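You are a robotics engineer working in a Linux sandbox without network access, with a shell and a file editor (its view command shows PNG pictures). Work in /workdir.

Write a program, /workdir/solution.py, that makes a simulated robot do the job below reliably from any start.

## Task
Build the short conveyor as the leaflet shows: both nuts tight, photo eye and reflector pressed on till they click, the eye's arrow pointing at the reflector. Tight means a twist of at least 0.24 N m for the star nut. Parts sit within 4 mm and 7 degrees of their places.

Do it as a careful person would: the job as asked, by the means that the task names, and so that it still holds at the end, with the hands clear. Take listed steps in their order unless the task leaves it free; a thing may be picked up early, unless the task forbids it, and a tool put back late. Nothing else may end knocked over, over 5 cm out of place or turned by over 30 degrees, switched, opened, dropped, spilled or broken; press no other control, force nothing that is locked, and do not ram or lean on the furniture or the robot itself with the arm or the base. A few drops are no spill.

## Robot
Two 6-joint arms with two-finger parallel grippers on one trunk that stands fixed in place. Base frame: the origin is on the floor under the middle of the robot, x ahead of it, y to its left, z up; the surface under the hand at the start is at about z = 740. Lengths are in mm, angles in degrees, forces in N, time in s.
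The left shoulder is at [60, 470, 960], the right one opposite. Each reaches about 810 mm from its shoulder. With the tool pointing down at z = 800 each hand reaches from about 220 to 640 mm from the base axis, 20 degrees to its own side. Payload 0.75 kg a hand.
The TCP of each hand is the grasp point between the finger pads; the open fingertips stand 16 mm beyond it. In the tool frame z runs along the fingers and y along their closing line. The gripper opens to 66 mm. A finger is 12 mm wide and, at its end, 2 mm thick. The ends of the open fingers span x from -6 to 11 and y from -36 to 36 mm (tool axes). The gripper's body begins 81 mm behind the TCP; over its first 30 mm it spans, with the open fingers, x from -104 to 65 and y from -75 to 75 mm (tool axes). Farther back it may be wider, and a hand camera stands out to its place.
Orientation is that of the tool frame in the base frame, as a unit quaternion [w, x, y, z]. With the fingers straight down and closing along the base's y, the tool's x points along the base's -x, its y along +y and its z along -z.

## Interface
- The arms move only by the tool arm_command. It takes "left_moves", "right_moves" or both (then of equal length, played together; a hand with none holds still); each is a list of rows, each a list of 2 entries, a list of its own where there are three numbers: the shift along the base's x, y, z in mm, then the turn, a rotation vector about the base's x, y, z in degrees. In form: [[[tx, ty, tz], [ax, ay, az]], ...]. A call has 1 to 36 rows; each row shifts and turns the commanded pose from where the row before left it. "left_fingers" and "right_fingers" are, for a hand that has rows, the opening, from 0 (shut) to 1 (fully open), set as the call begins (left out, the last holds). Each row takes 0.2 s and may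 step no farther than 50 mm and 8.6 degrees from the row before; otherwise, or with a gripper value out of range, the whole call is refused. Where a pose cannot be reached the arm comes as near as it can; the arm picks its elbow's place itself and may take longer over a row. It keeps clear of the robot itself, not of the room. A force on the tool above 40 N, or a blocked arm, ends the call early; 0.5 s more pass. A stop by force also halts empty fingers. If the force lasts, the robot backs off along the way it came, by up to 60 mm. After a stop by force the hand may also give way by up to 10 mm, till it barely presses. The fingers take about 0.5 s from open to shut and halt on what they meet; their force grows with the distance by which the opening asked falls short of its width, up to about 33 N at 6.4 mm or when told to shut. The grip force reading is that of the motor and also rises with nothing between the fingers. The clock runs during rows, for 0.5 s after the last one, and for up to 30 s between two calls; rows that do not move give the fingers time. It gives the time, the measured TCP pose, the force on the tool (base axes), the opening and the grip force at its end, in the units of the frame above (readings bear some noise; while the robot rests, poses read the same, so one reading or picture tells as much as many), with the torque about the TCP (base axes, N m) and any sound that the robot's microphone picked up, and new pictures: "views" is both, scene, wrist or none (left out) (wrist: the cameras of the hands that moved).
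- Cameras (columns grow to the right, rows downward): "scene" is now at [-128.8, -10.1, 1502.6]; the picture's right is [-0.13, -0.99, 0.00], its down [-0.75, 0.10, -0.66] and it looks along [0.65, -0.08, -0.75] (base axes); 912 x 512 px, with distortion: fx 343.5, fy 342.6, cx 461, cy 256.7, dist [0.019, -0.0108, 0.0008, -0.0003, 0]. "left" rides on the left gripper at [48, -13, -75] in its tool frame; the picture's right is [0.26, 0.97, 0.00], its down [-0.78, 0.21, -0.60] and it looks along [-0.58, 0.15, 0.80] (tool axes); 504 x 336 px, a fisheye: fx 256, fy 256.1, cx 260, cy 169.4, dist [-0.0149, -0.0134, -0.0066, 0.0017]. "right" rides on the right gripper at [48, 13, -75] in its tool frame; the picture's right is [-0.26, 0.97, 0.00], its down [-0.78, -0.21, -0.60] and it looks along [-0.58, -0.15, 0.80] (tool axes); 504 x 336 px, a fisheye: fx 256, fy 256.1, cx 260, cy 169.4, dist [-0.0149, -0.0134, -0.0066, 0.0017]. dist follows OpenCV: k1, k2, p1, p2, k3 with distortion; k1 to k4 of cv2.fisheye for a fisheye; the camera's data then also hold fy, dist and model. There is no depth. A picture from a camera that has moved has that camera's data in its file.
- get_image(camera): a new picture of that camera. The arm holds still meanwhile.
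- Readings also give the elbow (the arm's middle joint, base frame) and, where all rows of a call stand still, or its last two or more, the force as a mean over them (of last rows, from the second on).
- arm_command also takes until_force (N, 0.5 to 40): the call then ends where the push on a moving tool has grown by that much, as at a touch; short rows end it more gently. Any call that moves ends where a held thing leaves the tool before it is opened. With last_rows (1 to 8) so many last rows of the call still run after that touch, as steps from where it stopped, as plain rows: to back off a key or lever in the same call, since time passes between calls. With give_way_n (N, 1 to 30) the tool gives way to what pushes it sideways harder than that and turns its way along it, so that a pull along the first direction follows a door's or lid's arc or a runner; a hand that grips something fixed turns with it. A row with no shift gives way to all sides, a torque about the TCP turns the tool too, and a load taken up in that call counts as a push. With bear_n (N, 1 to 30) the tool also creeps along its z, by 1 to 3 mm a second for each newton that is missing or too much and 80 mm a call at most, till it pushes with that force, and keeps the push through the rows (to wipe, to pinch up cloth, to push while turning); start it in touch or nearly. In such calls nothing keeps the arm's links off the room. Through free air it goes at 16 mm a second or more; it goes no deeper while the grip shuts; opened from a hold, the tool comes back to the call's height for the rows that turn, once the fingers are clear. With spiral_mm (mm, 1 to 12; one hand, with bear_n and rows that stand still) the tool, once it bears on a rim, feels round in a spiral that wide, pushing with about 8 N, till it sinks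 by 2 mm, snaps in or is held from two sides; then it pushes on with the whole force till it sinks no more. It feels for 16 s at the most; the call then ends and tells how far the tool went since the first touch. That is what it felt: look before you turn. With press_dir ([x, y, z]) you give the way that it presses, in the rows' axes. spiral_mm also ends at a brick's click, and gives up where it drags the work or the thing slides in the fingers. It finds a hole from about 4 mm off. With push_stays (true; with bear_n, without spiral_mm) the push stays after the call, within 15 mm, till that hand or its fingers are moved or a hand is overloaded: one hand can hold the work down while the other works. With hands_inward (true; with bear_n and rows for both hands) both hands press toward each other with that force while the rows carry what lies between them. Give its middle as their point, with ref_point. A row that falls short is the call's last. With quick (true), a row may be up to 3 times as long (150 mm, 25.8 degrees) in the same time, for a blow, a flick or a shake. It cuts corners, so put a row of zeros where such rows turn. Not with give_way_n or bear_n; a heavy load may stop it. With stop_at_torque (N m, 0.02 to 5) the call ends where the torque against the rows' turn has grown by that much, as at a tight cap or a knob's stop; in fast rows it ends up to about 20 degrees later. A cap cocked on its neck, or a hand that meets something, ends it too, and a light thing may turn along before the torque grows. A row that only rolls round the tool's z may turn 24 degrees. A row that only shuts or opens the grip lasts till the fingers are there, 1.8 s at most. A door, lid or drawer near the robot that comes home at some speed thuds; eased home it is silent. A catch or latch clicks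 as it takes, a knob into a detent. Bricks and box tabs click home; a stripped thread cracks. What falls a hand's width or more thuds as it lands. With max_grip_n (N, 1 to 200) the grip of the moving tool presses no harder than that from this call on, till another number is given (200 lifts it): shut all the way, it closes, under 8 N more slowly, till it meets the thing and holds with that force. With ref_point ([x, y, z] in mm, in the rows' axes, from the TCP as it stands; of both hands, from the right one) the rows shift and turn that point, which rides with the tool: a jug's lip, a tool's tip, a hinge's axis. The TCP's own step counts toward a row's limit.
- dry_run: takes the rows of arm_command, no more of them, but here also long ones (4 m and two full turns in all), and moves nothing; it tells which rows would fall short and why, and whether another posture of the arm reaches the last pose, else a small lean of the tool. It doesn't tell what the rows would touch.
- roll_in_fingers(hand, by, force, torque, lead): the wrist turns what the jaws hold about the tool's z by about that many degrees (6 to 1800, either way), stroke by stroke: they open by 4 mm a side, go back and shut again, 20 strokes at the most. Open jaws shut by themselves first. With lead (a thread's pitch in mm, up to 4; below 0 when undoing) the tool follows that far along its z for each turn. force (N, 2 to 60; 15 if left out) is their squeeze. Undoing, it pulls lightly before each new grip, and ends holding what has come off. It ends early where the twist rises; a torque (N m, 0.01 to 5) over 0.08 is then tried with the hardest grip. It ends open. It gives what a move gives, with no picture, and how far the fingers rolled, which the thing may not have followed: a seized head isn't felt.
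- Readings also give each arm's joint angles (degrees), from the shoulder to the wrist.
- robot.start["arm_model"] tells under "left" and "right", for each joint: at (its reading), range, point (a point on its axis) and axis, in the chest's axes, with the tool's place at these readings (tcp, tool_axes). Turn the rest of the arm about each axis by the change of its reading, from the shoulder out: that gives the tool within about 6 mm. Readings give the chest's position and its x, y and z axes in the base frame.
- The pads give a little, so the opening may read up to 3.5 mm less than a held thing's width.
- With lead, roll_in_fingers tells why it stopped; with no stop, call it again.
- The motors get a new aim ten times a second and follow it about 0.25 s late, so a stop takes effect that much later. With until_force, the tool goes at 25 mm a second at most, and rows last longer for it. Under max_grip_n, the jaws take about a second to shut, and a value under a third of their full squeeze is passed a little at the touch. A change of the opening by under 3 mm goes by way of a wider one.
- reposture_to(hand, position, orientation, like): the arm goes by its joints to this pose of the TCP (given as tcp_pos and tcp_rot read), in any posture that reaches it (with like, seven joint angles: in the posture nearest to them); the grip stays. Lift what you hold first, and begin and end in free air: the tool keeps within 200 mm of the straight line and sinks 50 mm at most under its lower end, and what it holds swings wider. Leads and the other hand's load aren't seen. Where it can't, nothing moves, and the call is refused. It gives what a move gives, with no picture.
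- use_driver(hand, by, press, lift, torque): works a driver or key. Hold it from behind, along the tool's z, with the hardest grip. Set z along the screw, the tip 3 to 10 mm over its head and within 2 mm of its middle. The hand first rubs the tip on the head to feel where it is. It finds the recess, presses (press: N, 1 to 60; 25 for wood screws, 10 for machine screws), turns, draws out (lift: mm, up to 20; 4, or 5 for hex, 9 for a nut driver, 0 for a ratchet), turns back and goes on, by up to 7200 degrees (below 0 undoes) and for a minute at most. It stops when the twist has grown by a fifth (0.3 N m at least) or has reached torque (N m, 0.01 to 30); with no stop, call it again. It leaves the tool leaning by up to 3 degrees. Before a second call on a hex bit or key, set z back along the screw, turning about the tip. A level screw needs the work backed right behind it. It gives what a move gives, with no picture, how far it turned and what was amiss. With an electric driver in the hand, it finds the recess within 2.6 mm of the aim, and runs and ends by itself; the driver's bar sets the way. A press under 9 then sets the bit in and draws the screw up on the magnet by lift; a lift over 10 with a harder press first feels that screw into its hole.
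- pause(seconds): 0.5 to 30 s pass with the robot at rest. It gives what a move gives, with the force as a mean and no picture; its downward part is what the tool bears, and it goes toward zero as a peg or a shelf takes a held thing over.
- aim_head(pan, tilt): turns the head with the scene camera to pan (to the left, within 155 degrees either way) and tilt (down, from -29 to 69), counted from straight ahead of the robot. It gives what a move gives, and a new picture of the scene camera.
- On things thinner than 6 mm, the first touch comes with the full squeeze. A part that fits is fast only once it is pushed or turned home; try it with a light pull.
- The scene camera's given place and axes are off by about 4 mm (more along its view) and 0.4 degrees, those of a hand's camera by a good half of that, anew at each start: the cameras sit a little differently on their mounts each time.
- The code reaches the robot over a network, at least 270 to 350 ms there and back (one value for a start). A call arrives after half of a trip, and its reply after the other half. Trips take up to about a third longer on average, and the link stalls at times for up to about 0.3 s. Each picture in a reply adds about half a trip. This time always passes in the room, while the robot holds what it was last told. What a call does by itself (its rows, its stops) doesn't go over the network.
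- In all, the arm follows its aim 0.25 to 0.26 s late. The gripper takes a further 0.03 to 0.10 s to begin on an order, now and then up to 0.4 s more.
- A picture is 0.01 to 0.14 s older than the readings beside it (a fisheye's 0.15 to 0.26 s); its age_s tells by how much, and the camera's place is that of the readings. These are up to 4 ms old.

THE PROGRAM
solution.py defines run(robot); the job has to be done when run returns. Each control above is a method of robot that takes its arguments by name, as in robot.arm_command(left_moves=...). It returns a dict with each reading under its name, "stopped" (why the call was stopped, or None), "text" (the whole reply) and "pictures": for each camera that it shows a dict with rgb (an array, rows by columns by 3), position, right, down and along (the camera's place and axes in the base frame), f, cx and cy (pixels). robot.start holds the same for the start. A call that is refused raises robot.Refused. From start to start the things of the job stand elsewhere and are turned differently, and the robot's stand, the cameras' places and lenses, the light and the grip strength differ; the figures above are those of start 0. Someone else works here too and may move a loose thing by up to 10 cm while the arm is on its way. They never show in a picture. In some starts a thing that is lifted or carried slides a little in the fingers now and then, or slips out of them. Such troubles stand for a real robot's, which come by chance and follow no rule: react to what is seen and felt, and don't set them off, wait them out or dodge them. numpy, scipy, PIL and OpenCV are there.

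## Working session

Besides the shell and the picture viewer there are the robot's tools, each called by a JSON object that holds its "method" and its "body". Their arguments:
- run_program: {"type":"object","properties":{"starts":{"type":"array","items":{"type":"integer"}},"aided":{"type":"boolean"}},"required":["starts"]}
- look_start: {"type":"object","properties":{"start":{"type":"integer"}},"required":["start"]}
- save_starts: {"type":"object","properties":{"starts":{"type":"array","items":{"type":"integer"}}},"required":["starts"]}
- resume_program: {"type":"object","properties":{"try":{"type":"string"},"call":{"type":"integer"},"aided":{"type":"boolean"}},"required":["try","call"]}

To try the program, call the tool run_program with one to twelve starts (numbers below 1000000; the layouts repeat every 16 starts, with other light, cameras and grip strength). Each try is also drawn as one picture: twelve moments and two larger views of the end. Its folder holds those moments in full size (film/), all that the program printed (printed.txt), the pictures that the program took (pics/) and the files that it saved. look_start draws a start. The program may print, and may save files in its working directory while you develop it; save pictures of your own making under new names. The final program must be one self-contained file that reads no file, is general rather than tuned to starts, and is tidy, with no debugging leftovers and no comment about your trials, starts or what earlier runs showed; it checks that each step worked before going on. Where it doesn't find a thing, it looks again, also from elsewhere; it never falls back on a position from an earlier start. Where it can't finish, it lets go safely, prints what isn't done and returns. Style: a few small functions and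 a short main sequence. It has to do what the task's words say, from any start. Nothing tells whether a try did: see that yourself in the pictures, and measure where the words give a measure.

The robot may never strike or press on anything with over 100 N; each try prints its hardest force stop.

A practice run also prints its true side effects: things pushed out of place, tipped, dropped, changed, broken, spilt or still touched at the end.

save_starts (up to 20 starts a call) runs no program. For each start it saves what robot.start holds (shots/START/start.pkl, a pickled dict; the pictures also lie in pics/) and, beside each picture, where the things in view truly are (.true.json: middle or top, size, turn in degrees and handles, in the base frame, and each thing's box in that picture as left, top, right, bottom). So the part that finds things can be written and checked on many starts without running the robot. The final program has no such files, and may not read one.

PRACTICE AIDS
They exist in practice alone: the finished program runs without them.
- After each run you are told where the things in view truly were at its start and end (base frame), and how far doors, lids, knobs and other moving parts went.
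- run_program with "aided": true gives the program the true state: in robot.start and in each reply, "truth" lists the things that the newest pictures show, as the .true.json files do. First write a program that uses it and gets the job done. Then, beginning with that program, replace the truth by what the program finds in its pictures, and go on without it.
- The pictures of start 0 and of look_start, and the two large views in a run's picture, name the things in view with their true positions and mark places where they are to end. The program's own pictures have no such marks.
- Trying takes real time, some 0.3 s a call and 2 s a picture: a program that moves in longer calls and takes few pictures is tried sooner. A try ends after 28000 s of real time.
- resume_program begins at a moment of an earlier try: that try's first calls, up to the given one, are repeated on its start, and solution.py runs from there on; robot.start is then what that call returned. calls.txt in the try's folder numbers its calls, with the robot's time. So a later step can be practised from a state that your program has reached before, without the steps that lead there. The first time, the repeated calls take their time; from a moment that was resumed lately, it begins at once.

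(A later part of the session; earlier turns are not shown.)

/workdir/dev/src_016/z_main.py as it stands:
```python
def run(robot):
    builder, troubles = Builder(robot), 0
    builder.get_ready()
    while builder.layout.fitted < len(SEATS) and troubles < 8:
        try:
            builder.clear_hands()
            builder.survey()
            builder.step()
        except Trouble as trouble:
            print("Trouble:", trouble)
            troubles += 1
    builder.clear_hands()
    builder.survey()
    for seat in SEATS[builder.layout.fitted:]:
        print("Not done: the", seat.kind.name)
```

{"method": "run_program", "body": {"starts": [6,8,114,115,100,102,103,105,107,108,110,111], "aided": true}}

```text
start 6: the program ran to its end; ended at 1780 s after 676 calls; force stops 0; side effects: none; picture: runs/019_start6/film.png
truly, at the start (base frame, mm): conveyor frame middle [470.0, 30.0, 782.0], turned -90.0 degrees; plain roller middle [317.0, 381.0, 769.0], turned -8.0 degrees; plain roller middle [476.0, 357.0, 769.0], turned -8.0 degrees; plain roller middle [555.0, 346.0, 769.0], turned -8.0 degrees; brake roller middle [396.0, 369.0, 769.0], turned -8.0 degrees; end stop middle [642.0, -82.0, 770.0], turned -174.0 degrees; guide bar middle [273.0, -68.0, 753.0], turned 91.0 degrees; guide bar middle [317.0, 11.0, 753.0], turned -90.0 degrees; star nut middle [469.0, -221.0, 750.0], turned -160.0 degrees; star nut middle [512.0, -335.0, 750.0], turned -105.0 degrees; photo eye middle [350.0, -224.0, 759.0], turned 155.0 degrees; reflector middle [368.0, -348.0, 762.0], turned 6.0 degrees; roller cradle middle [436.0, 363.0, 746.0], turned -98.0 degrees
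truly, at the end (base frame, mm): conveyor frame middle [379.0, 48.0, 782.0], turned -177.0 degrees; plain roller middle [493.0, 54.0, 778.0], turned 2.0 degrees; plain roller middle [416.0, 49.0, 778.0], turned 2.0 degrees; plain roller middle [340.0, 47.0, 778.0], turned 2.0 degrees; brake roller middle [265.0, 43.0, 778.0], turned -178.0 degrees; end stop middle [223.0, 41.0, 795.0], turned -177.0 degrees; guide bar middle [375.0, 130.0, 803.0], turned -177.0 degrees; guide bar middle [382.0, -34.0, 803.0], turned -178.0 degrees; star nut middle [382.0, -34.0, 826.0], turned 178.0 degrees; star nut middle [375.0, 130.0, 826.0], turned -19.0 degrees; photo eye middle [270.0, -65.0, 825.0], turned -177.0 degrees; reflector middle [260.0, 151.0, 828.0], turned -178.0 degrees; roller cradle middle [432.0, 364.0, 746.0], turned -98.0 degrees
sim 1780 cpu 119

start 8: the program ran to its end; ended at 1734 s after 659 calls; force stops 0; side effects: none; picture: runs/019_start8/film.png
truly, at the start (base frame, mm): conveyor frame middle [547.0, 82.0, 782.0], turned -87.0 degrees; plain roller middle [351.0, 382.0, 769.0], turned 7.0 degrees; plain roller middle [510.0, 400.0, 769.0], turned 7.0 degrees; plain roller middle [590.0, 409.0, 769.0], turned 7.0 degrees; brake roller middle [431.0, 391.0, 769.0], turned 7.0 degrees; end stop middle [507.0, -248.0, 770.0], turned -178.0 degrees; guide bar middle [303.0, 48.0, 753.0], turned -88.0 degrees; guide bar middle [356.0, 63.0, 753.0], turned -94.0 degrees; star nut middle [560.0, -210.0, 750.0], turned 127.0 degrees; star nut middle [452.0, -298.0, 750.0], turned -86.0 degrees; photo eye middle [373.0, -176.0, 759.0], turned 150.0 degrees; reflector middle [420.0, -366.0, 762.0], turned -73.0 degrees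; roller cradle middle [471.0, 395.0, 746.0], turned -83.0 degrees
truly, at the end (base frame, mm): conveyor frame middle [371.0, 27.0, 780.0], turned -170.0 degrees; plain roller middle [484.0, 47.0, 778.0], turned 9.0 degrees; plain roller middle [408.0, 33.0, 776.0], turned 9.0 degrees; plain roller middle [334.0, 21.0, 775.0], turned 0.0 degrees; brake roller middle [259.0, 7.0, 774.0], turned -170.0 degrees; end stop middle [218.0, -1.0, 790.0], turned -170.0 degrees; guide bar middle [386.0, -54.0, 801.0], turned -170.0 degrees; guide bar middle [358.0, 107.0, 801.0], turned 10.0 degrees; star nut middle [357.0, 107.0, 824.0], turned 47.0 degrees; star nut middle [385.0, -54.0, 824.0], turned -75.0 degrees; photo eye middle [277.0, -99.0, 821.0], turned -170.0 degrees; reflector middle [240.0, 114.0, 824.0], turned 10.0 degrees; roller cradle middle [468.0, 395.0, 746.0], turned -84.0 degrees
sim 1734 cpu 105

start 114: the program ran to its end; ended at 1971 s after 729 calls; force stops 1, the hardest at 40 N; side effects: none; picture: runs/019_start114/film.png
truly, at the start (base frame, mm): conveyor frame middle [543.0, -73.0, 782.0], turned -95.0 degrees; plain roller middle [399.0, 222.0, 769.0], turned 14.0 degrees; plain roller middle [554.0, 260.0, 769.0], turned 14.0 degrees; plain roller middle [632.0, 278.0, 769.0], turned 14.0 degrees; brake roller middle [477.0, 241.0, 769.0], turned 14.0 degrees; end stop middle [616.0, -460.0, 770.0], turned 89.0 degrees; guide bar middle [301.0, -76.0, 753.0], turned -87.0 degrees; guide bar middle [364.0, -75.0, 753.0], turned -88.0 degrees; star nut middle [482.0, -345.0, 750.0], turned -123.0 degrees; star nut middle [387.0, -388.0, 750.0], turned -104.0 degrees; photo eye middle [353.0, -310.0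, 759.0], turned -64.0 degrees; reflector middle [430.0, -522.0, 762.0], turned -19.0 degrees; roller cradle middle [516.0, 250.0, 746.0], turned -76.0 degrees
truly, at the end (base frame, mm): conveyor frame middle [376.0, 24.0, 780.0], turned 179.0 degrees; plain roller middle [338.0, 25.0, 775.0], turned 0.0 degrees; plain roller middle [491.0, 21.0, 777.0], turned -1.0 degrees; plain roller middle [414.0, 23.0, 776.0], turned 179.0 degrees; brake roller middle [263.0, 26.0, 774.0], turned 179.0 degrees; end stop middle [221.0, 27.0, 790.0], turned 179.0 degrees; guide bar middle [375.0, -58.0, 801.0], turned 179.0 degrees; guide bar middle [378.0, 107.0, 801.0], turned -1.0 degrees; star nut middle [374.0, -58.0, 824.0], turned -143.0 degrees; star nut middle [377.0, 106.0, 824.0], turned -98.0 degrees; photo eye middle [260.0, -82.0, 821.0], turned 179.0 degrees; reflector middle [264.0, 134.0, 824.0], turned 0.0 degrees
Trouble: the star nut isn't where it was
sim 1971 cpu 148

start 115: the program ran to its end; ended at 1983 s after 780 calls; force stops 5, the hardest at 40 N; side effects: none; picture: runs/019_start115/film.png
truly, at the start (base frame, mm): conveyor frame middle [527.0, 35.0, 782.0], turned -89.0 degrees; plain roller middle [400.0, 388.0, 769.0], turned -4.0 degrees; plain roller middle [560.0, 377.0, 769.0], turned -4.0 degrees; plain roller middle [640.0, 372.0, 769.0], turned -4.0 degrees; brake roller middle [480.0, 383.0, 769.0], turned -4.0 degrees; end stop middle [696.0, -314.0, 770.0], turned -136.0 degrees; guide bar middle [309.0, -37.0, 753.0], turned -87.0 degrees; guide bar middle [360.0, 14.0, 753.0], turned -91.0 degrees; star nut middle [368.0, -229.0, 750.0], turned 88.0 degrees; star nut middle [466.0, -290.0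, 750.0], turned -156.0 degrees; photo eye middle [535.0, -234.0, 759.0], turned 68.0 degrees; reflector middle [357.0, -302.0, 762.0], turned 29.0 degrees; roller cradle middle [520.0, 380.0, 746.0], turned -94.0 degrees
truly, at the end (base frame, mm): conveyor frame middle [366.0, 31.0, 780.0], turned -171.0 degrees; plain roller middle [404.0, 35.0, 776.0], turned 0.0 degrees; plain roller middle [478.0, 49.0, 778.0], turned 9.0 degrees; plain roller middle [328.0, 25.0, 775.0], turned -171.0 degrees; brake roller middle [253.0, 12.0, 774.0], turned -171.0 degrees; end stop middle [212.0, 6.0, 790.0], turned -171.0 degrees; guide bar middle [378.0, -50.0, 801.0], turned -171.0 degrees; guide bar middle [352.0, 112.0, 801.0], turned 9.0 degrees; star nut middle [352.0, 112.0, 824.0], turned 105.0 degrees; star nut middle [378.0, -50.0, 824.0], turned -134.0 degrees; photo eye middle [269.0, -94.0, 821.0], turned -171.0 degrees; reflector middle [236.0, 120.0, 824.0], turned 10.0 degrees
Trouble: stopped in row 5 (right hand): the force on the tool passed its limit at 40 N (the readings are from after the stop); the commanded pose is now the measured one
Trouble: stopped in row 3 (right hand): the force on the tool passed its limit at 40 N (the readings are from after the stop); the commanded pose is now the measured one
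Trouble: stopped in row 4 (right hand): the force on the tool passed its limit at 40 N (the readings are from after the stop); the commanded pose is now the measured one
Trouble: stopped in row 3 (right hand): the force on the tool passed its limit at 40 N (the readings are from after the stop); the commanded pose is now the measured one
Trouble: stopped in row 3 (right hand): the force on the tool passed its limit at 40 N (the readings are from after the stop); the commanded pose is now the measured one
sim 1983 cpu 125

start 100: the program ran to its end; ended at 1784 s after 729 calls; force stops 0; side effects: none; picture: runs/019_start100/film.png
truly, at the start (base frame, mm): conveyor frame middle [494.0, -22.0, 782.0], turned -90.0 degrees; plain roller middle [360.0, 280.0, 769.0], turned 20.0 degrees; plain roller middle [510.0, 333.0, 769.0], turned 20.0 degrees; plain roller middle [586.0, 360.0, 769.0], turned 20.0 degrees; brake roller middle [435.0, 307.0, 769.0], turned 20.0 degrees; end stop middle [532.0, -348.0, 770.0], turned 21.0 degrees; guide bar middle [268.0, -59.0, 753.0], turned -90.0 degrees; guide bar middle [341.0, -12.0, 753.0], turned -86.0 degrees; star nut middle [443.0, -274.0, 750.0], turned 67.0 degrees; star nut middle [448.0, -331.0, 750.0], turned -24.0 degrees; photo eye middle [381.0, -343.0, 759.0], turned 70.0 degrees; reflector middle [360.0, -448.0, 762.0], turned -3.0 degrees
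truly, at the end (base frame, mm): conveyor frame middle [387.0, 52.0, 782.0], turned -179.0 degrees; plain roller middle [500.0, 56.0, 778.0], turned 1.0 degrees; plain roller middle [424.0, 54.0, 778.0], turned 1.0 degrees; plain roller middle [348.0, 51.0, 778.0], turned -179.0 degrees; brake roller middle [273.0, 48.0, 778.0], turned -178.0 degrees; end stop middle [231.0, 47.0, 795.0], turned -179.0 degrees; guide bar middle [385.0, 134.0, 803.0], turned 2.0 degrees; guide bar middle [388.0, -31.0, 803.0], turned -178.0 degrees; star nut middle [385.0, 134.0, 826.0], turned 103.0 degrees; star nut middle [389.0, -30.0, 826.0], turned -17.0 degrees; photo eye middle [275.0, -59.0, 825.0], turned -178.0 degrees; reflector middle [270.0, 157.0, 828.0], turned 3.0 degrees
Trouble: the plain roller doesn't go into its seat
sim 1783 cpu 115

start 102: the program ran to its end; ended at 1676 s after 654 calls; force stops 1, the hardest at 40 N; side effects: none; picture: runs/019_start102/film.png
truly, at the start (base frame, mm): conveyor frame middle [470.0, 30.0, 782.0], turned -90.0 degrees; plain roller middle [317.0, 381.0, 769.0], turned -8.0 degrees; plain roller middle [476.0, 357.0, 769.0], turned -8.0 degrees; plain roller middle [555.0, 346.0, 769.0], turned -8.0 degrees; brake roller middle [396.0, 369.0, 769.0], turned -8.0 degrees; end stop middle [642.0, -82.0, 770.0], turned -174.0 degrees; guide bar middle [273.0, -68.0, 753.0], turned 91.0 degrees; guide bar middle [317.0, 11.0, 753.0], turned -90.0 degrees; star nut middle [469.0, -221.0, 750.0], turned -160.0 degrees; star nut middle [512.0, -335.0, 750.0], turned -105.0 degrees; photo eye middle [350.0, -224.0, 759.0], turned 155.0 degrees; reflector middle [368.0, -348.0, 762.0], turned 6.0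 degrees; roller cradle middle [436.0, 363.0, 746.0], turned -98.0 degrees
truly, at the end (base frame, mm): conveyor frame middle [386.0, 42.0, 782.0], turned -176.0 degrees; plain roller middle [500.0, 52.0, 778.0], turned 4.0 degrees; plain roller middle [348.0, 40.0, 778.0], turned -176.0 degrees; plain roller middle [424.0, 44.0, 778.0], turned 4.0 degrees; brake roller middle [272.0, 35.0, 778.0], turned -176.0 degrees; end stop middle [230.0, 31.0, 795.0], turned -176.0 degrees; guide bar middle [379.0, 125.0, 803.0], turned -176.0 degrees; guide bar middle [392.0, -40.0, 803.0], turned -176.0 degrees; star nut middle [392.0, -39.0, 826.0], turned 162.0 degrees; star nut middle [380.0, 124.0, 826.0], turned -22.0 degrees; photo eye middle [280.0, -74.0, 825.0], turned -175.0 degrees; reflector middle [264.0, 142.0, 828.0], turned -176.0 degrees; roller cradle middle [432.0, 364.0, 746.0], turned -98.0 degrees
sim 1676 cpu 120

start 103: the program ran to its end; ended at 1930 s after 766 calls; force stops 0; side effects: none; picture: runs/019_start103/film.png
truly, at the start (base frame, mm): conveyor frame middle [542.0, 4.0, 782.0], turned -87.0 degrees; plain roller middle [454.0, 292.0, 769.0], turned 8.0 degrees; plain roller middle [612.0, 315.0, 769.0], turned 8.0 degrees; plain roller middle [691.0, 326.0, 769.0], turned 8.0 degrees; brake roller middle [533.0, 303.0, 769.0], turned 8.0 degrees; end stop middle [551.0, -223.0, 770.0], turned -91.0 degrees; guide bar middle [306.0, -33.0, 753.0], turned -84.0 degrees; guide bar middle [388.0, -16.0, 753.0], turned -89.0 degrees; star nut middle [597.0, -318.0, 750.0], turned 123.0 degrees; star nut middle [532.0, -323.0, 750.0], turned 113.0 degrees; photo eye middle [347.0, -310.0, 759.0], turned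 -107.0 degrees; reflector middle [359.0, -405.0, 762.0], turned -35.0 degrees; roller cradle middle [573.0, 309.0, 746.0], turned -82.0 degrees
truly, at the end (base frame, mm): conveyor frame middle [371.0, 31.0, 780.0], turned -169.0 degrees; plain roller middle [482.0, 54.0, 778.0], turned 10.0 degrees; plain roller middle [409.0, 37.0, 776.0], turned 0.0 degrees; plain roller middle [334.0, 25.0, 775.0], turned -169.0 degrees; brake roller middle [259.0, 11.0, 774.0], turned -169.0 degrees; end stop middle [218.0, 3.0, 790.0], turned 11.0 degrees; guide bar middle [385.0, -49.0, 801.0], turned -170.0 degrees; guide bar middle [356.0, 112.0, 801.0], turned 11.0 degrees; star nut middle [355.0, 112.0, 824.0], turned 104.0 degrees; star nut middle [385.0, -49.0, 824.0], turned 107.0 degrees; photo eye middle [278.0, -96.0, 821.0], turned -169.0 degrees; reflector middle [238.0, 117.0, 824.0], turned 11.0 degrees
sim 1930 cpu 116

start 105: the program ran to its end; ended at 1833 s after 739 calls; force stops 0; side effects: none; picture: runs/019_start105/film.png
truly, at the start (base frame, mm): conveyor frame middle [529.0, -42.0, 782.0], turned -88.0 degrees; plain roller middle [439.0, 249.0, 769.0], turned 15.0 degrees; plain roller middle [593.0, 292.0, 769.0], turned 15.0 degrees; plain roller middle [671.0, 313.0, 769.0], turned 15.0 degrees; brake roller middle [516.0, 270.0, 769.0], turned 15.0 degrees; end stop middle [559.0, -389.0, 770.0], turned 163.0 degrees; guide bar middle [314.0, -76.0, 753.0], turned -90.0 degrees; guide bar middle [371.0, -78.0, 753.0], turned -89.0 degrees; star nut middle [467.0, -297.0, 750.0], turned -167.0 degrees; star nut middle [415.0, -495.0, 750.0], turned -130.0 degrees; photo eye middle [357.0, -314.0, 759.0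], turned -148.0 degrees; reflector middle [311.0, -389.0, 762.0], turned 20.0 degrees; roller cradle middle [555.0, 281.0, 746.0], turned -75.0 degrees
truly, at the end (base frame, mm): conveyor frame middle [365.0, 30.0, 780.0], turned -179.0 degrees; plain roller middle [478.0, 30.0, 777.0], turned 1.0 degrees; plain roller middle [402.0, 30.0, 776.0], turned 0.0 degrees; plain roller middle [326.0, 29.0, 775.0], turned -179.0 degrees; brake roller middle [250.0, 28.0, 774.0], turned 0.0 degrees; end stop middle [209.0, 28.0, 790.0], turned -179.0 degrees; guide bar middle [364.0, 112.0, 801.0], turned 1.0 degrees; guide bar middle [366.0, -52.0, 801.0], turned -180.0 degrees; star nut middle [363.0, 112.0, 824.0], turned -140.0 degrees; star nut middle [365.0, -52.0, 824.0], turned -141.0 degrees; photo eye middle [251.0, -79.0, 821.0], turned -179.0 degrees; reflector middle [249.0, 137.0, 824.0], turned -180.0 degrees
Trouble: the photo eye doesn't sit right
sim 1833 cpu 125

start 107: the program ran to its end; ended at 1456 s after 606 calls; force stops 1, the hardest at 40 N; side effects: none; picture: runs/019_start107/film.png
truly, at the start (base frame, mm): conveyor frame middle [521.0, -28.0, 782.0], turned -87.0 degrees; plain roller middle [340.0, 313.0, 769.0], turned 7.0 degrees; plain roller middle [499.0, 332.0, 769.0], turned 7.0 degrees; plain roller middle [579.0, 342.0, 769.0], turned 7.0 degrees; brake roller middle [420.0, 322.0, 769.0], turned 7.0 degrees; end stop middle [696.0, -294.0, 770.0], turned 113.0 degrees; guide bar middle [294.0, 18.0, 753.0], turned -89.0 degrees; guide bar middle [348.0, -66.0, 753.0], turned -86.0 degrees; star nut middle [563.0, -288.0, 750.0], turned -19.0 degrees; star nut middle [538.0, -391.0, 750.0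], turned -34.0 degrees; photo eye middle [449.0, -308.0, 759.0], turned -6.0 degrees; reflector middle [375.0, -352.0, 762.0], turned 28.0 degrees; roller cradle middle [459.0, 327.0, 746.0], turned -83.0 degrees
truly, at the end (base frame, mm): conveyor frame middle [378.0, 26.0, 780.0], turned -171.0 degrees; plain roller middle [491.0, 44.0, 778.0], turned 9.0 degrees; plain roller middle [341.0, 20.0, 775.0], turned 0.0 degrees; plain roller middle [415.0, 31.0, 776.0], turned 9.0 degrees; brake roller middle [265.0, 7.0, 774.0], turned -170.0 degrees; end stop middle [225.0, 0.0, 790.0], turned -171.0 degrees; guide bar middle [365.0, 107.0, 801.0], turned 9.0 degrees; guide bar middle [391.0, -55.0, 801.0], turned -171.0 degrees; star nut middle [413.0, 479.0, 753.0], turned 100.0 degrees; star nut middle [391.0, -55.0, 824.0], turned -12.0 degrees; photo eye middle [449.0, -308.0, 759.0], turned -6.0 degrees; reflector middle [498.0, 480.0, 762.0], turned 90.0 degrees
Trouble: the star nut isn't where it was
Trouble: the star nut isn't where it was
Trouble: the star nut isn't where it was
Trouble: the star nut isn't where it was
Trouble: the star nut isn't where it was
Trouble: the star nut isn't where it was
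Trouble: the star nut isn't where it was
Not done: the star nut
Not done: the reflector
Not done: the photo eye
sim 1456 cpu 125

start 108: the program ran to its end; ended at 1920 s after 749 calls; force stops 0; side effects: none; picture: runs/019_start108/film.png
truly, at the start (base frame, mm): conveyor frame middle [550.0, 26.0, 782.0], turned -91.0 degrees; plain roller middle [331.0, 368.0, 769.0], turned 3.0 degrees; plain roller middle [491.0, 377.0, 769.0], turned 3.0 degrees; plain roller middle [570.0, 381.0, 769.0], turned 3.0 degrees; brake roller middle [411.0, 372.0, 769.0], turned 3.0 degrees; end stop middle [676.0, -338.0, 770.0], turned 57.0 degrees; guide bar middle [310.0, -59.0, 753.0], turned 86.0 degrees; guide bar middle [394.0, 26.0, 753.0], turned -90.0 degrees; star nut middle [406.0, -312.0, 750.0], turned -64.0 degrees; star nut middle [471.0, -404.0, 750.0], turned 21.0 degrees; photo eye middle [339.0, -270.0, 759.0], turned 92.0 degrees; reflector middle [314.0, -351.0, 762.0], turned 100.0 degrees; roller cradle middle [451.0, 375.0, 746.0], turned -87.0 degrees
truly, at the end (base frame, mm): conveyor frame middle [371.0, 33.0, 780.0], turned -170.0 degrees; plain roller middle [334.0, 27.0, 775.0], turned 0.0 degrees; plain roller middle [408.0, 38.0, 776.0], turned 0.0 degrees; plain roller middle [483.0, 53.0, 778.0], turned 10.0 degrees; brake roller middle [258.0, 13.0, 774.0], turned -169.0 degrees; end stop middle [218.0, 5.0, 790.0], turned -170.0 degrees; guide bar middle [385.0, -48.0, 801.0], turned 10.0 degrees; guide bar middle [356.0, 114.0, 801.0], turned 10.0 degrees; star nut middle [385.0, -48.0, 824.0], turned -74.0 degrees; star nut middle [355.0, 113.0, 824.0], turned 50.0 degrees; photo eye middle [277.0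, -94.0, 821.0], turned -169.0 degrees; reflector middle [238.0, 118.0, 824.0], turned -169.0 degrees; roller cradle middle [451.0, 375.0, 746.0], turned -87.0 degrees
sim 1920 cpu 125

start 110: the program ran to its end; ended at 2062 s after 801 calls; force stops 1, the hardest at 40 N; side effects: none; picture: runs/019_start110/film.png
truly, at the start (base frame, mm): conveyor frame middle [624.0, -51.0, 782.0], turned 88.0 degrees; plain roller middle [472.0, 258.0, 769.0], turned 11.0 degrees; plain roller middle [629.0, 289.0, 769.0], turned 11.0 degrees; plain roller middle [708.0, 305.0, 769.0], turned 11.0 degrees; brake roller middle [551.0, 273.0, 769.0], turned 11.0 degrees; end stop middle [790.0, -355.0, 770.0], turned 62.0 degrees; guide bar middle [412.0, -62.0, 753.0], turned -84.0 degrees; guide bar middle [467.0, -76.0, 753.0], turned -90.0 degrees; star nut middle [514.0, -311.0, 750.0], turned -115.0 degrees; star nut middle [572.0, -349.0, 750.0], turned 81.0 degrees; photo eye middle [451.0, -297.0, 759.0], turned -116.0 degrees; reflector middle [496.0, -492.0, 762.0], turned -144.0 degrees; roller cradle middle [590.0, 281.0, 746.0], turned -79.0 degrees
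truly, at the end (base frame, mm): conveyor frame middle [411.0, 50.0, 779.0], turned -179.0 degrees; plain roller middle [525.0, 51.0, 777.0], turned 0.0 degrees; plain roller middle [448.0, 52.0, 776.0], turned 0.0 degrees; plain roller middle [373.0, 50.0, 774.0], turned -179.0 degrees; brake roller middle [297.0, 49.0, 773.0], turned -179.0 degrees; end stop middle [255.0, 48.0, 789.0], turned 1.0 degrees; guide bar middle [412.0, -32.0, 800.0], turned -179.0 degrees; guide bar middle [409.0, 132.0, 800.0], turned 1.0 degrees; star nut middle [411.0, -32.0, 823.0], turned -80.0 degrees; star nut middle [409.0, 132.0, 823.0], turned 35.0 degrees; photo eye middle [298.0, -60.0, 820.0], turned -179.0 degrees; reflector middle [294.0, 156.0, 823.0], turned 0.0 degrees
sim 2062 cpu 140

start 111: the program ran to its end; ended at 1905 s after 726 calls; force stops 0; side effects: none; picture: runs/019_start111/film.png
truly, at the start (base frame, mm): conveyor frame middle [534.0, -6.0, 782.0], turned -89.0 degrees; plain roller middle [413.0, 359.0, 769.0], turned -13.0 degrees; plain roller middle [569.0, 322.0, 769.0], turned -13.0 degrees; plain roller middle [647.0, 304.0, 769.0], turned -13.0 degrees; brake roller middle [491.0, 341.0, 769.0], turned -13.0 degrees; end stop middle [477.0, -475.0, 770.0], turned 176.0 degrees; guide bar middle [309.0, 40.0, 753.0], turned -89.0 degrees; guide bar middle [370.0, -21.0, 753.0], turned -91.0 degrees; star nut middle [497.0, -230.0, 750.0], turned 112.0 degrees; star nut middle [421.0, -400.0, 750.0], turned 51.0 degrees; photo eye middle [479.0, -346.0, 759.0], turned -71.0 degrees; reflector middle [343.0, -380.0, 762.0], turned 177.0 degrees; roller cradle middle [530.0, 331.0, 746.0], turned -103.0 degrees
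truly, at the end (base frame, mm): conveyor frame middle [377.0, 47.0, 780.0], turned 177.0 degrees; plain roller middle [491.0, 41.0, 778.0], turned -3.0 degrees; plain roller middle [414.0, 45.0, 776.0], turned -3.0 degrees; plain roller middle [339.0, 48.0, 775.0], turned -3.0 degrees; brake roller middle [263.0, 51.0, 774.0], turned 177.0 degrees; end stop middle [221.0, 55.0, 790.0], turned -3.0 degrees; guide bar middle [380.0, 129.0, 801.0], turned -3.0 degrees; guide bar middle [372.0, -35.0, 801.0], turned 177.0 degrees; star nut middle [372.0, -35.0, 824.0], turned -87.0 degrees; star nut middle [450.0, 3.0, 785.0], turned -10.0 degrees; photo eye middle [479.0, -346.0, 759.0], turned -71.0 degrees; reflector middle [325.0, 327.0, 762.0], turned -91.0 degrees
Trouble: stopped in row 1 (right hand): the held thing left the tool; the commanded pose is now the measured one
Trouble: the fingers missed the star nut
Trouble: the fingers missed the star nut
Trouble: the fingers missed the star nut
Trouble: the fingers missed the star nut
Trouble: the star nut isn't where it was
Trouble: the star nut isn't where it was
Trouble: the star nut isn't where it was
Trouble: the star nut isn't where it was
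Trouble: the star nut isn't where it was
Trouble: the star nut isn't where it was
Trouble: the star nut isn't where it was
Trouble: the star nut isn't where it was
Not done: the star nut
Not done: the reflector
Not done: the photo eye
sim 1905 cpu 150
```

```bash
cd /workdir && cat mk.sh && wc -l src/*.py && cat src/j_build.py src/z_main.py
```

```text
#!/bin/bash
cd /workdir
if [ "$1" = final ]; then cat src/[a-z]_*.py > solution.py; else cat src/[a-z]_*.py dev/rec.py dev/tail.py $1 > solution.py; fi
python3 -c "
import ast;ast.parse(open('solution.py').read())"; python3 -m pyflakes solution.py 2>/dev/null | head; wc -l solution.py
   80 src/a_geom.py
  242 src/b_shapes.py
  232 src/c_view.py
  227 src/d_arm.py
   91 src/e_bench.py
  221 src/f_plan.py
   58 src/g_calib.py
  145 src/h_look.py
  148 src/i_move.py
  226 src/j_build.py
   24 src/z_main.py
 1694 total
# ---------------------------------------------------------------- fitting

NUT_RUN, NUT_TURNS = 7, 3.5  # how far a nut runs down its stud, and in how many turns at the least
TIGHT = 0.36  # the twist, in N m as read, at which a nut is tight with some to spare
FULL_ROLL = 155  # how far the last joint turns from its middle


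class Builder(Mover):
    """Fits the parts to the frame."""

    @property
    def missing(self):
        return SEATS[self.layout.fitted if self.layout else 0:]

    def outlook(self, over):
        """A tool pose near this one from which the camera sees enough of the frame past the held part."""
        arm, best = self.load.arm, (np.inf,)
        point = apply(inv(self.layout.frame.place) @ over, self.load.held[:3, 3])
        for aside in sorted(itertools.product(*[range(-80, 81, 40)] * 2, (0, 30)), key=np.linalg.norm):
            tool = shift(*aside) @ over
            cost = np.linalg.norm(aside) / 200 + (arm.strain(tool) - arm.strain(over)).clip(0) / 10
            if cost < best[0] - 0.15:
                view = View(self.hands.last_picture[arm], tool @ arm.mount, self.bodies(arm, tool))
                view.blockers[0] = jaws(round(arm.width)), tool
                cost += view.doubt(*self.layout.assembly, point) + crowding(self.room(arm, tool)) / 2
                best = min(best, (cost, tool), key=first)
        return best[1]

    def line_up(self, target, height):
        """Brings the held part to a height over its target on the frame; gives the tool pose for the target."""
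        load, arm = self.load, self.load.arm
        self.travel(arm, self.outlook(load.tool_for(shift(z=height + 15) @ self.layout.frame.place @ target)))
        frame = self.look_at_frame(self.look_in_hand())
        self.travel(arm, load.tool_for(shift(z=height + 15) @ frame @ target))
        for _ in range(3):
            view = self.look_in_hand()
            frame = view.fit(self.layout.assembly[0], frame, (1, 1, 1, 0.2, 0.2, 0.2), (3, 2, 2))[1]
            goal = load.tool_for(frame @ target)
            for above in (8, 3, 0):
                self.hands.move(arm, shift(z=height + above) @ goal, speed=8)
            if np.linalg.norm(step_between(arm.tool, goal) * (1, 1, 0, 2, 2, 2)) < 1.5:
                break
            self.hands.move(arm, shift(z=height + 15) @ goal)
        return goal

    def lower(self, goal, patience=1):
        """Lets the held part down until it is at the goal or rests on something; tells whether it got there."""
        arm, stalls = self.load.arm, 0
        for _ in range(20):
            left = arm.tool[2, 3] - goal[2, 3]
            if left < 1.5 or stalls == patience:
                break
            height = max(left - 7, 0)
            self.hands.move(arm, shift(z=height) @ goal, speed=5)
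            stalls = stalls + 1 if arm.tool[2, 3] - goal[2, 3] > (left + height) / 2 else 0
        return left < 3.5

    def is_down(self, place):
        """Whether the hand's camera shows both ends of the held part down at this place."""
        self.look_in_hand()
        return self.load.part.kind.lift(self.load.part.place, place) < 5

    def work_in(self, goal):
        """Lets the held part down to the goal, feeling round where it catches; tells whether it got there."""
        arm, kind, place, goal = self.load.arm, self.load.part.kind, goal @ self.load.held, goal.copy()
        for yaw in (0, 0, 0, 1, -1, 0):
            if self.lower(stepped(goal, np.r_[0, 0, 0, 0, 0, yaw])):
                if kind is BAR:
                    self.hands.press(arm, 8, spiral_mm=3)
                if not kind.long or self.is_down(place):
                    return True
            before = arm.tool[2, 3]
            self.hands.press(arm, 8, spiral_mm=4)
            if arm.tool[2, 3] < before - 2:
                goal[:2, 3] = arm.tool[:2, 3]
        return self.lower(goal)

    def insert(self, goal):
        """Brings the held part home, or a nut onto its stud; tells whether it went."""
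        hands, load, kind = self.hands, self.load, self.load.part.kind
        if kind in (ROLLER, BRAKE):
            return self.lower(goal, patience=2) and self.is_down(goal @ load.held)
        if kind in (EYE, REFLECTOR):
            hands.sounds = ""
            self.work_in(shift(z=4) @ goal)
            hands.press(load.arm, 20)
            return hands.clicked
        went = self.work_in(shift(z=NUT_RUN * (kind is NUT)) @ goal)
        if went and kind is NUT:
            hands.press(load.arm, 6, spiral_mm=3)
        return went

    def fit(self, seat):
        """Sets the held part into its seat and lets go of it."""
        load, arm = self.load, self.load.arm
        for _ in range(3):
            if self.insert(self.line_up(shift(z=seat.drop) @ load.target, seat.depth - seat.drop + 3)):
                break
            self.hands.move(arm, shift(z=seat.depth + 15) @ arm.tool, speed=8)
        else:
            raise Trouble(f"the {seat.kind.name} doesn't go into its seat")
        self.load, self.placed = None, load
        load.part.place = self.layout.frame.place @ load.target
        if seat.kind is NUT:
            self.stroke(load)
        self.let_go(arm, load.grip.width + seat.release)
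        self.confirm(seat)

    def stroke(self, nut):
        """Turns the gripped nut as far as the wrist allows; tells whether it got tight."""
        hands, arm, before = self.hands, nut.arm, nut.arm.rolled
        stopped = hands.roll(arm, max(FULL_ROLL - before, 1), 4.2, stop_at_torque=0.3)["stopped"]
        nut.turned += arm.rolled - before
        return stopped and any(hands.roll(arm, 3)[arm.name + "_moment"][2] > TIGHT for _ in range(4))

    def tighten(self, nut, frame):
        """Runs a nut down its stud, stroke by stroke, until it is tight."""
        hands, arm = self.hands, nut.arm
        middle = (shift(z=0.5) @ frame @ nut.target @ nut.grip.hold)[:3, 3]
        hands.roll(arm, FULL_ROLL - arm.rolled)
        hands.find_axis(arm, -300)
        for _ in range(12):
            goal = shift(*middle) @ turn(z=heading(arm.tool[:3, 1]) - 90) @ DOWN
            if np.linalg.norm(step_between(arm.tool, goal)) > 4.5:
                self.close_in(arm, shift(z=2.5) @ goal, 52)
            self.shut(nut)
            if self.stroke(nut) and nut.turned > 360 * NUT_TURNS:
                return self.let_go(arm, 52)
            hands.rest([arm], 2, fingers=52)
            hands.roll(arm, -60 * max((arm.rolled + FULL_ROLL + 10) // 60, 0))
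        raise Trouble("the star nut doesn't get tight")

    def look_at_seat(self, back):
        """The frame's pose, and whether the part that was set in sits right, as seen from so far behind its grip."""
        load, arm, kind = self.placed, self.placed.arm, self.placed.part.kind
        load.part.place = self.layout.frame.place @ load.target
        tool = load.tool_for(load.part.place) @ shift(z=-back)
        if np.linalg.norm(step_between(arm.tool, tool)) > 20:
            self.travel(arm, tool)
        self.hands.rest([arm], 2, fingers=66)
        view = self.view(arm)
        view.blockers.append(load.part.body)
        frame = self.look_at_frame(view)
        view.blockers[-1] = self.layout.assembly[0], frame
        score, place = view.fit(kind.shape, frame @ load.target, (2, 2, 3, 2, 2, 1), (4, 3, 2, 2))
        return frame, score > 0.53 and kind.lift(place, frame @ load.target) < 4

    def confirm(self, seat):
        """Counts the part that was set in as fitted, or takes hold of it again if it doesn't sit right."""
        load, (frame, right) = self.placed, self.look_at_seat(45)
        if seat.kind is NUT:
            self.tighten(load, frame)
        elif not right and not self.look_at_seat(80)[1]:
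            goal = load.tool_for(frame @ shift(z=seat.drop) @ load.target)
            self.close_in(load.arm, goal, load.grip.width + seat.release)
            self.shut(load)
            self.load, self.placed = load, None
            raise Trouble(f"the {seat.kind.name} doesn't sit right")
        self.placed = None
        self.layout.parts.remove(load.part)
        self.layout.fitted += 1

    def carry(self, part, seat, way):
        """Takes a part into its seat, or to a spot on the way there."""
        plan = self.pick(part, seat, way)
        if part.flat:
            self.hand_over()
            self.put_away()
        elif plan.spot is not None:
            self.put_down(plan.spot)
        elif len(way) > 1:
            self.let_go(plan.arm, self.load.grip.opening)
        else:
            costs = seat.costs(plan.arm, self.layout.frame.place)[:, plan.grip]
            self.load.target = seat.place @ seat.kind.alike[costs.argmin()]
            self.fit(seat)

    def bring_frame(self):
        """Takes a part out of the frame's way to its stand, or else the frame along that way."""
        layout = self.layout
        way, waiting = layout.way_to_stand(), list(layout.parts)
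        for seat in sorted(self.missing, key=lambda seat: seat.kind is not BAR):
            if not seat.kind.raised:
                part = layout.nearest(waiting, seat, way)
                waiting.remove(part)
                if part.flat or layout.plan(part, seat, way).spot is not None:
                    return self.carry(part, seat, way)
        self.drag(way)

    def go_on_with_load(self, seat):
        self.load.tries += 1
        self.park(but=self.load.arm)
        if self.load.target is None or self.load.tries > 2 + 2 * bool(seat.kind.raised):
            self.put_away()
        else:
            self.fit(seat)

    def step(self, troubles):
        """Does the next piece of the job; after troubles it looks from another side."""
        layout, seat, pan = self.layout, self.missing[0], PANS[troubles % len(PANS)]
        if troubles:
            self.draw_back()
        if not layout:
            return self.get_ready(pan)
        if self.load:
            return self.go_on_with_load(seat)
        if troubles > 3:
            self.placed = None
        self.park()
        self.survey(pan)
        if self.placed:
            self.confirm(seat)
        elif layout.frame_at_stand():
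            self.carry(layout.nearest(layout.parts, seat, [layout.frame.place]), seat, [layout.frame.place])
        else:
            self.bring_frame()

    def stand_clear(self):
        """Puts down what is still held and takes the hands away."""
        self.draw_back()
        if self.load:
            self.put_away()
        if self.layout:
            self.park()


# ---------------------------------------------------------------- the job

MOST_STEPS, MOST_TROUBLES = 50, 7  # in all, and one after another


def worked(action, *arguments):
    try:
        action(*arguments)
    except Trouble as trouble:
        print("Trouble:", trouble)
        return False
    return True


def run(robot):
    builder, troubles = Builder(robot), 0
    for _ in range(MOST_STEPS):
        troubles = 0 if worked(builder.step, troubles) else troubles + 1
        if not builder.missing or troubles == MOST_TROUBLES:
            break
    if not any(worked(builder.stand_clear) for _ in range(3)):
        print("Not done: the hands are not clear")
    for seat in builder.missing:
        print("Not done: the", seat.kind.name)
```

```bash
cd /workdir && cat src/i_move.py
```

```text
# ---------------------------------------------------------------- handling

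class Mover(Watcher):
    """Picks parts up and puts them down, and moves the frame."""

    def bodies(self, arm, tool):
        """The hand, and what it holds, at a pose of the tool."""
        load = [(self.load.part.kind.shape, tool @ self.load.held)] if self.holds(arm) else []
        return [(hand(round(arm.width)), tool), *load]

    def room(self, arm, tool):
        return min(self.layout.gap(body, self.load and self.load.part) for body in self.bodies(arm, tool))

    def travel(self, arm, goal, **options):
        """Takes the hand to the goal over whatever stands between."""
        start, best = arm.tool, (-np.inf,)
        way = arm.way(start, goal)
        for level in min(start[2, 3], goal[2, 3]) + np.arange(0, 220, 15):
            heights = np.linspace(max(start[2, 3], level), max(goal[2, 3], level), len(way))
            raised = [shift(z=height - tool[2, 3]) @ tool for height, tool in zip(heights, way)]
            room = min(self.room(arm, tool) for tool in raised)
            best = max(best, (room - level / 50, raised), key=first)
            if room >= AMPLE:
                break
        up, over = best[1][0], best[1][-1]
        if up[2, 3] > start[2, 3] + 5:
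            self.hands.move(arm, up, speed=15)
        self.hands.move(arm, over, speed=20 if self.load else 30, **options)
        if over[2, 3] > goal[2, 3] + 5:
            self.hands.move(arm, goal, speed=15)

    def park(self, but=None):
        for arm in self.hands.arms:
            if arm is not but and not arm.parked:
                self.travel(arm, arm.parking)

    def close_in(self, arm, goal, opening):
        """Takes the open fingers along their length to the goal."""
        self.hands.reach(arm, goal @ shift(z=-28), 3, fingers=opening)
        self.hands.move(arm, goal @ shift(z=-10), speed=8)
        self.hands.reach(arm, goal, 1.5, speed=8)

    def shut(self, load):
        self.hands.rest([load.arm], 4, fingers=0)
        if not -6 < load.arm.width - load.grip.width < 5 + 9 * (load.grip.pick != load.grip.hold).any():
            raise Trouble(f"the fingers missed the {load.part.kind.name}")

    def pick(self, part, seat, way):
        """Looks at the part, grips it and gives the plan for it."""
        plan = self.layout.plan(part, seat, way)
        for back in (90, 45, 45, 45):
            arm, last = plan.arm, plan.pick
            if arm.strain(last) > 4 * HARD:
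                raise Trouble(f"the {part.kind.name} is out of reach")
            self.park(but=arm)
            self.travel(arm, last @ shift(z=-back), fingers=66)
            self.look_at(arm, part)
            plan = self.layout.plan(part, seat, way)
            if back < 90 and plan.arm is arm and np.abs(step_between(last, plan.pick)).max() < 6:
                break
        else:
            arm = plan.arm
            self.park(but=arm)
            self.travel(arm, plan.pick @ shift(z=-45), fingers=66)
        grip = part.kind.grips[plan.grip]
        self.close_in(arm, plan.pick, grip.opening)
        off = (inv(plan.pick) @ arm.tool)[:3, 3]
        load = Load(arm, part, grip, inv(grip.hold @ shift(off[0], 0, off[2])), part.place)
        self.shut(load)
        self.load = load
        return plan

    def holds(self, arm):
        return self.load is not None and self.load.arm is arm

    def let_go(self, arm, opening):
        if self.holds(arm):
            self.load = None
        self.hands.rest([arm], 3, fingers=opening)
        self.hands.move(arm, arm.tool @ shift(z=-45), speed=10)

    def put_down(self, spot):
        load, arm = self.load, self.load.arm
        spot = min(spot @ load.part.kind.alike, key=lambda place: arm.strain(load.tool_for(place)))
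        self.travel(arm, load.tool_for(shift(z=30) @ spot))
        self.look_in_hand()
        self.hands.reach(arm, load.tool_for(shift(z=12) @ spot), 3)
        self.hands.move(arm, load.tool_for(shift(z=-1) @ spot), speed=5)
        load.part.place = spot
        self.let_go(arm, load.grip.opening)

    def put_away(self):
        """Puts the held part on a free spot; a roller, or a part that is held from its side, goes back."""
        load = self.load
        back = load.part.kind.raised or load.grip.hold[2, 2] > -0.3
        self.put_down(load.origin if back else self.layout.free_spot(load))

    def hand_over(self):
        """Passes a part that was picked up on its side to the other hand, which then holds it from the top."""
        given, part = self.load, self.load.part
        taker, = (arm for arm in self.hands.arms if arm is not given.arm)
        place, half, grip = self.layout.meeting(given, taker)
        self.travel(given.arm, given.tool_for(place))
        self.look_in_hand()
        self.travel(taker, part.place @ half @ grip.pick @ shift(z=-70), fingers=66)
        view = self.view(taker)
        view.blockers.append((jaws(round(given.arm.width)), given.arm.tool))
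        starts = [shift(*offset) @ part.place for offset in itertools.product((-8, 0, 8), repeat=3)]
        score, place = max((view.fit(part.kind.shape, start, (6, 6, 6, 2, 2, 2)) for start in starts), key=first)
        self.close_in(taker, (place if score > 0.5 else part.place) @ half @ grip.pick, grip.opening + 14)
        taken = Load(taker, part, grip, inv(grip.hold), given.origin)
        self.shut(taken)
        self.load = taken
        self.let_go(given.arm, given.grip.opening)
        self.park(but=taker)

    def draw_back(self):
        """Takes the hands off the work after a trouble, with what they still hold."""
        if self.load and not self.load.gripped:
            self.load = None
        for arm in sorted(self.hands.arms, key=self.holds):
            if not self.holds(arm) and not arm.parked:
                self.let_go(arm, min(arm.width + 14, 66))
            elif arm.tool[2, 3] < BENCH + 125:
                self.hands.move(arm, shift(z=50) @ arm.tool, speed=8)

    def drag(self, way):
        """Two hands take the frame along as much of the way as their reach allows."""
        hands, layout = self.hands, self.layout
        way, grips = layout.drag_grips(way)
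        for arm, grip in grips.items():
            self.travel(arm, way[0] @ grip.pick @ shift(z=-70), fingers=grip.opening + 8)
            self.close_in(arm, self.look_at_frame(self.view(arm)) @ grip.pick, grip.opening + 8)
        hands.rest(hands.arms, 4, fingers=0)
        holds = {arm: inv(way[0]) @ arm.tool for arm in grips}
        try:
            for places in (way[1:], way[-1:]):
                hands.send({arm: arm.commands(places @ hold) for arm, hold in holds.items()})
        finally:
            ends = [planar(arm.tool @ inv(hold)) for arm, hold in holds.items()]
            layout.frame.place = on_bench(*np.mean(ends, axis=0)[:2], ends[0][2] + wrap(ends[1][2] - ends[0][2]) / 2)
        for arm in grips:
            hands.relax(arm)
        hands.rest(hands.arms, 3, fingers=42)
        hands.send({arm: arm.commands([arm.tool @ shift(z=-60)], 15) for arm in grips})
        self.look_at_frame(self.view(hands.left))
```

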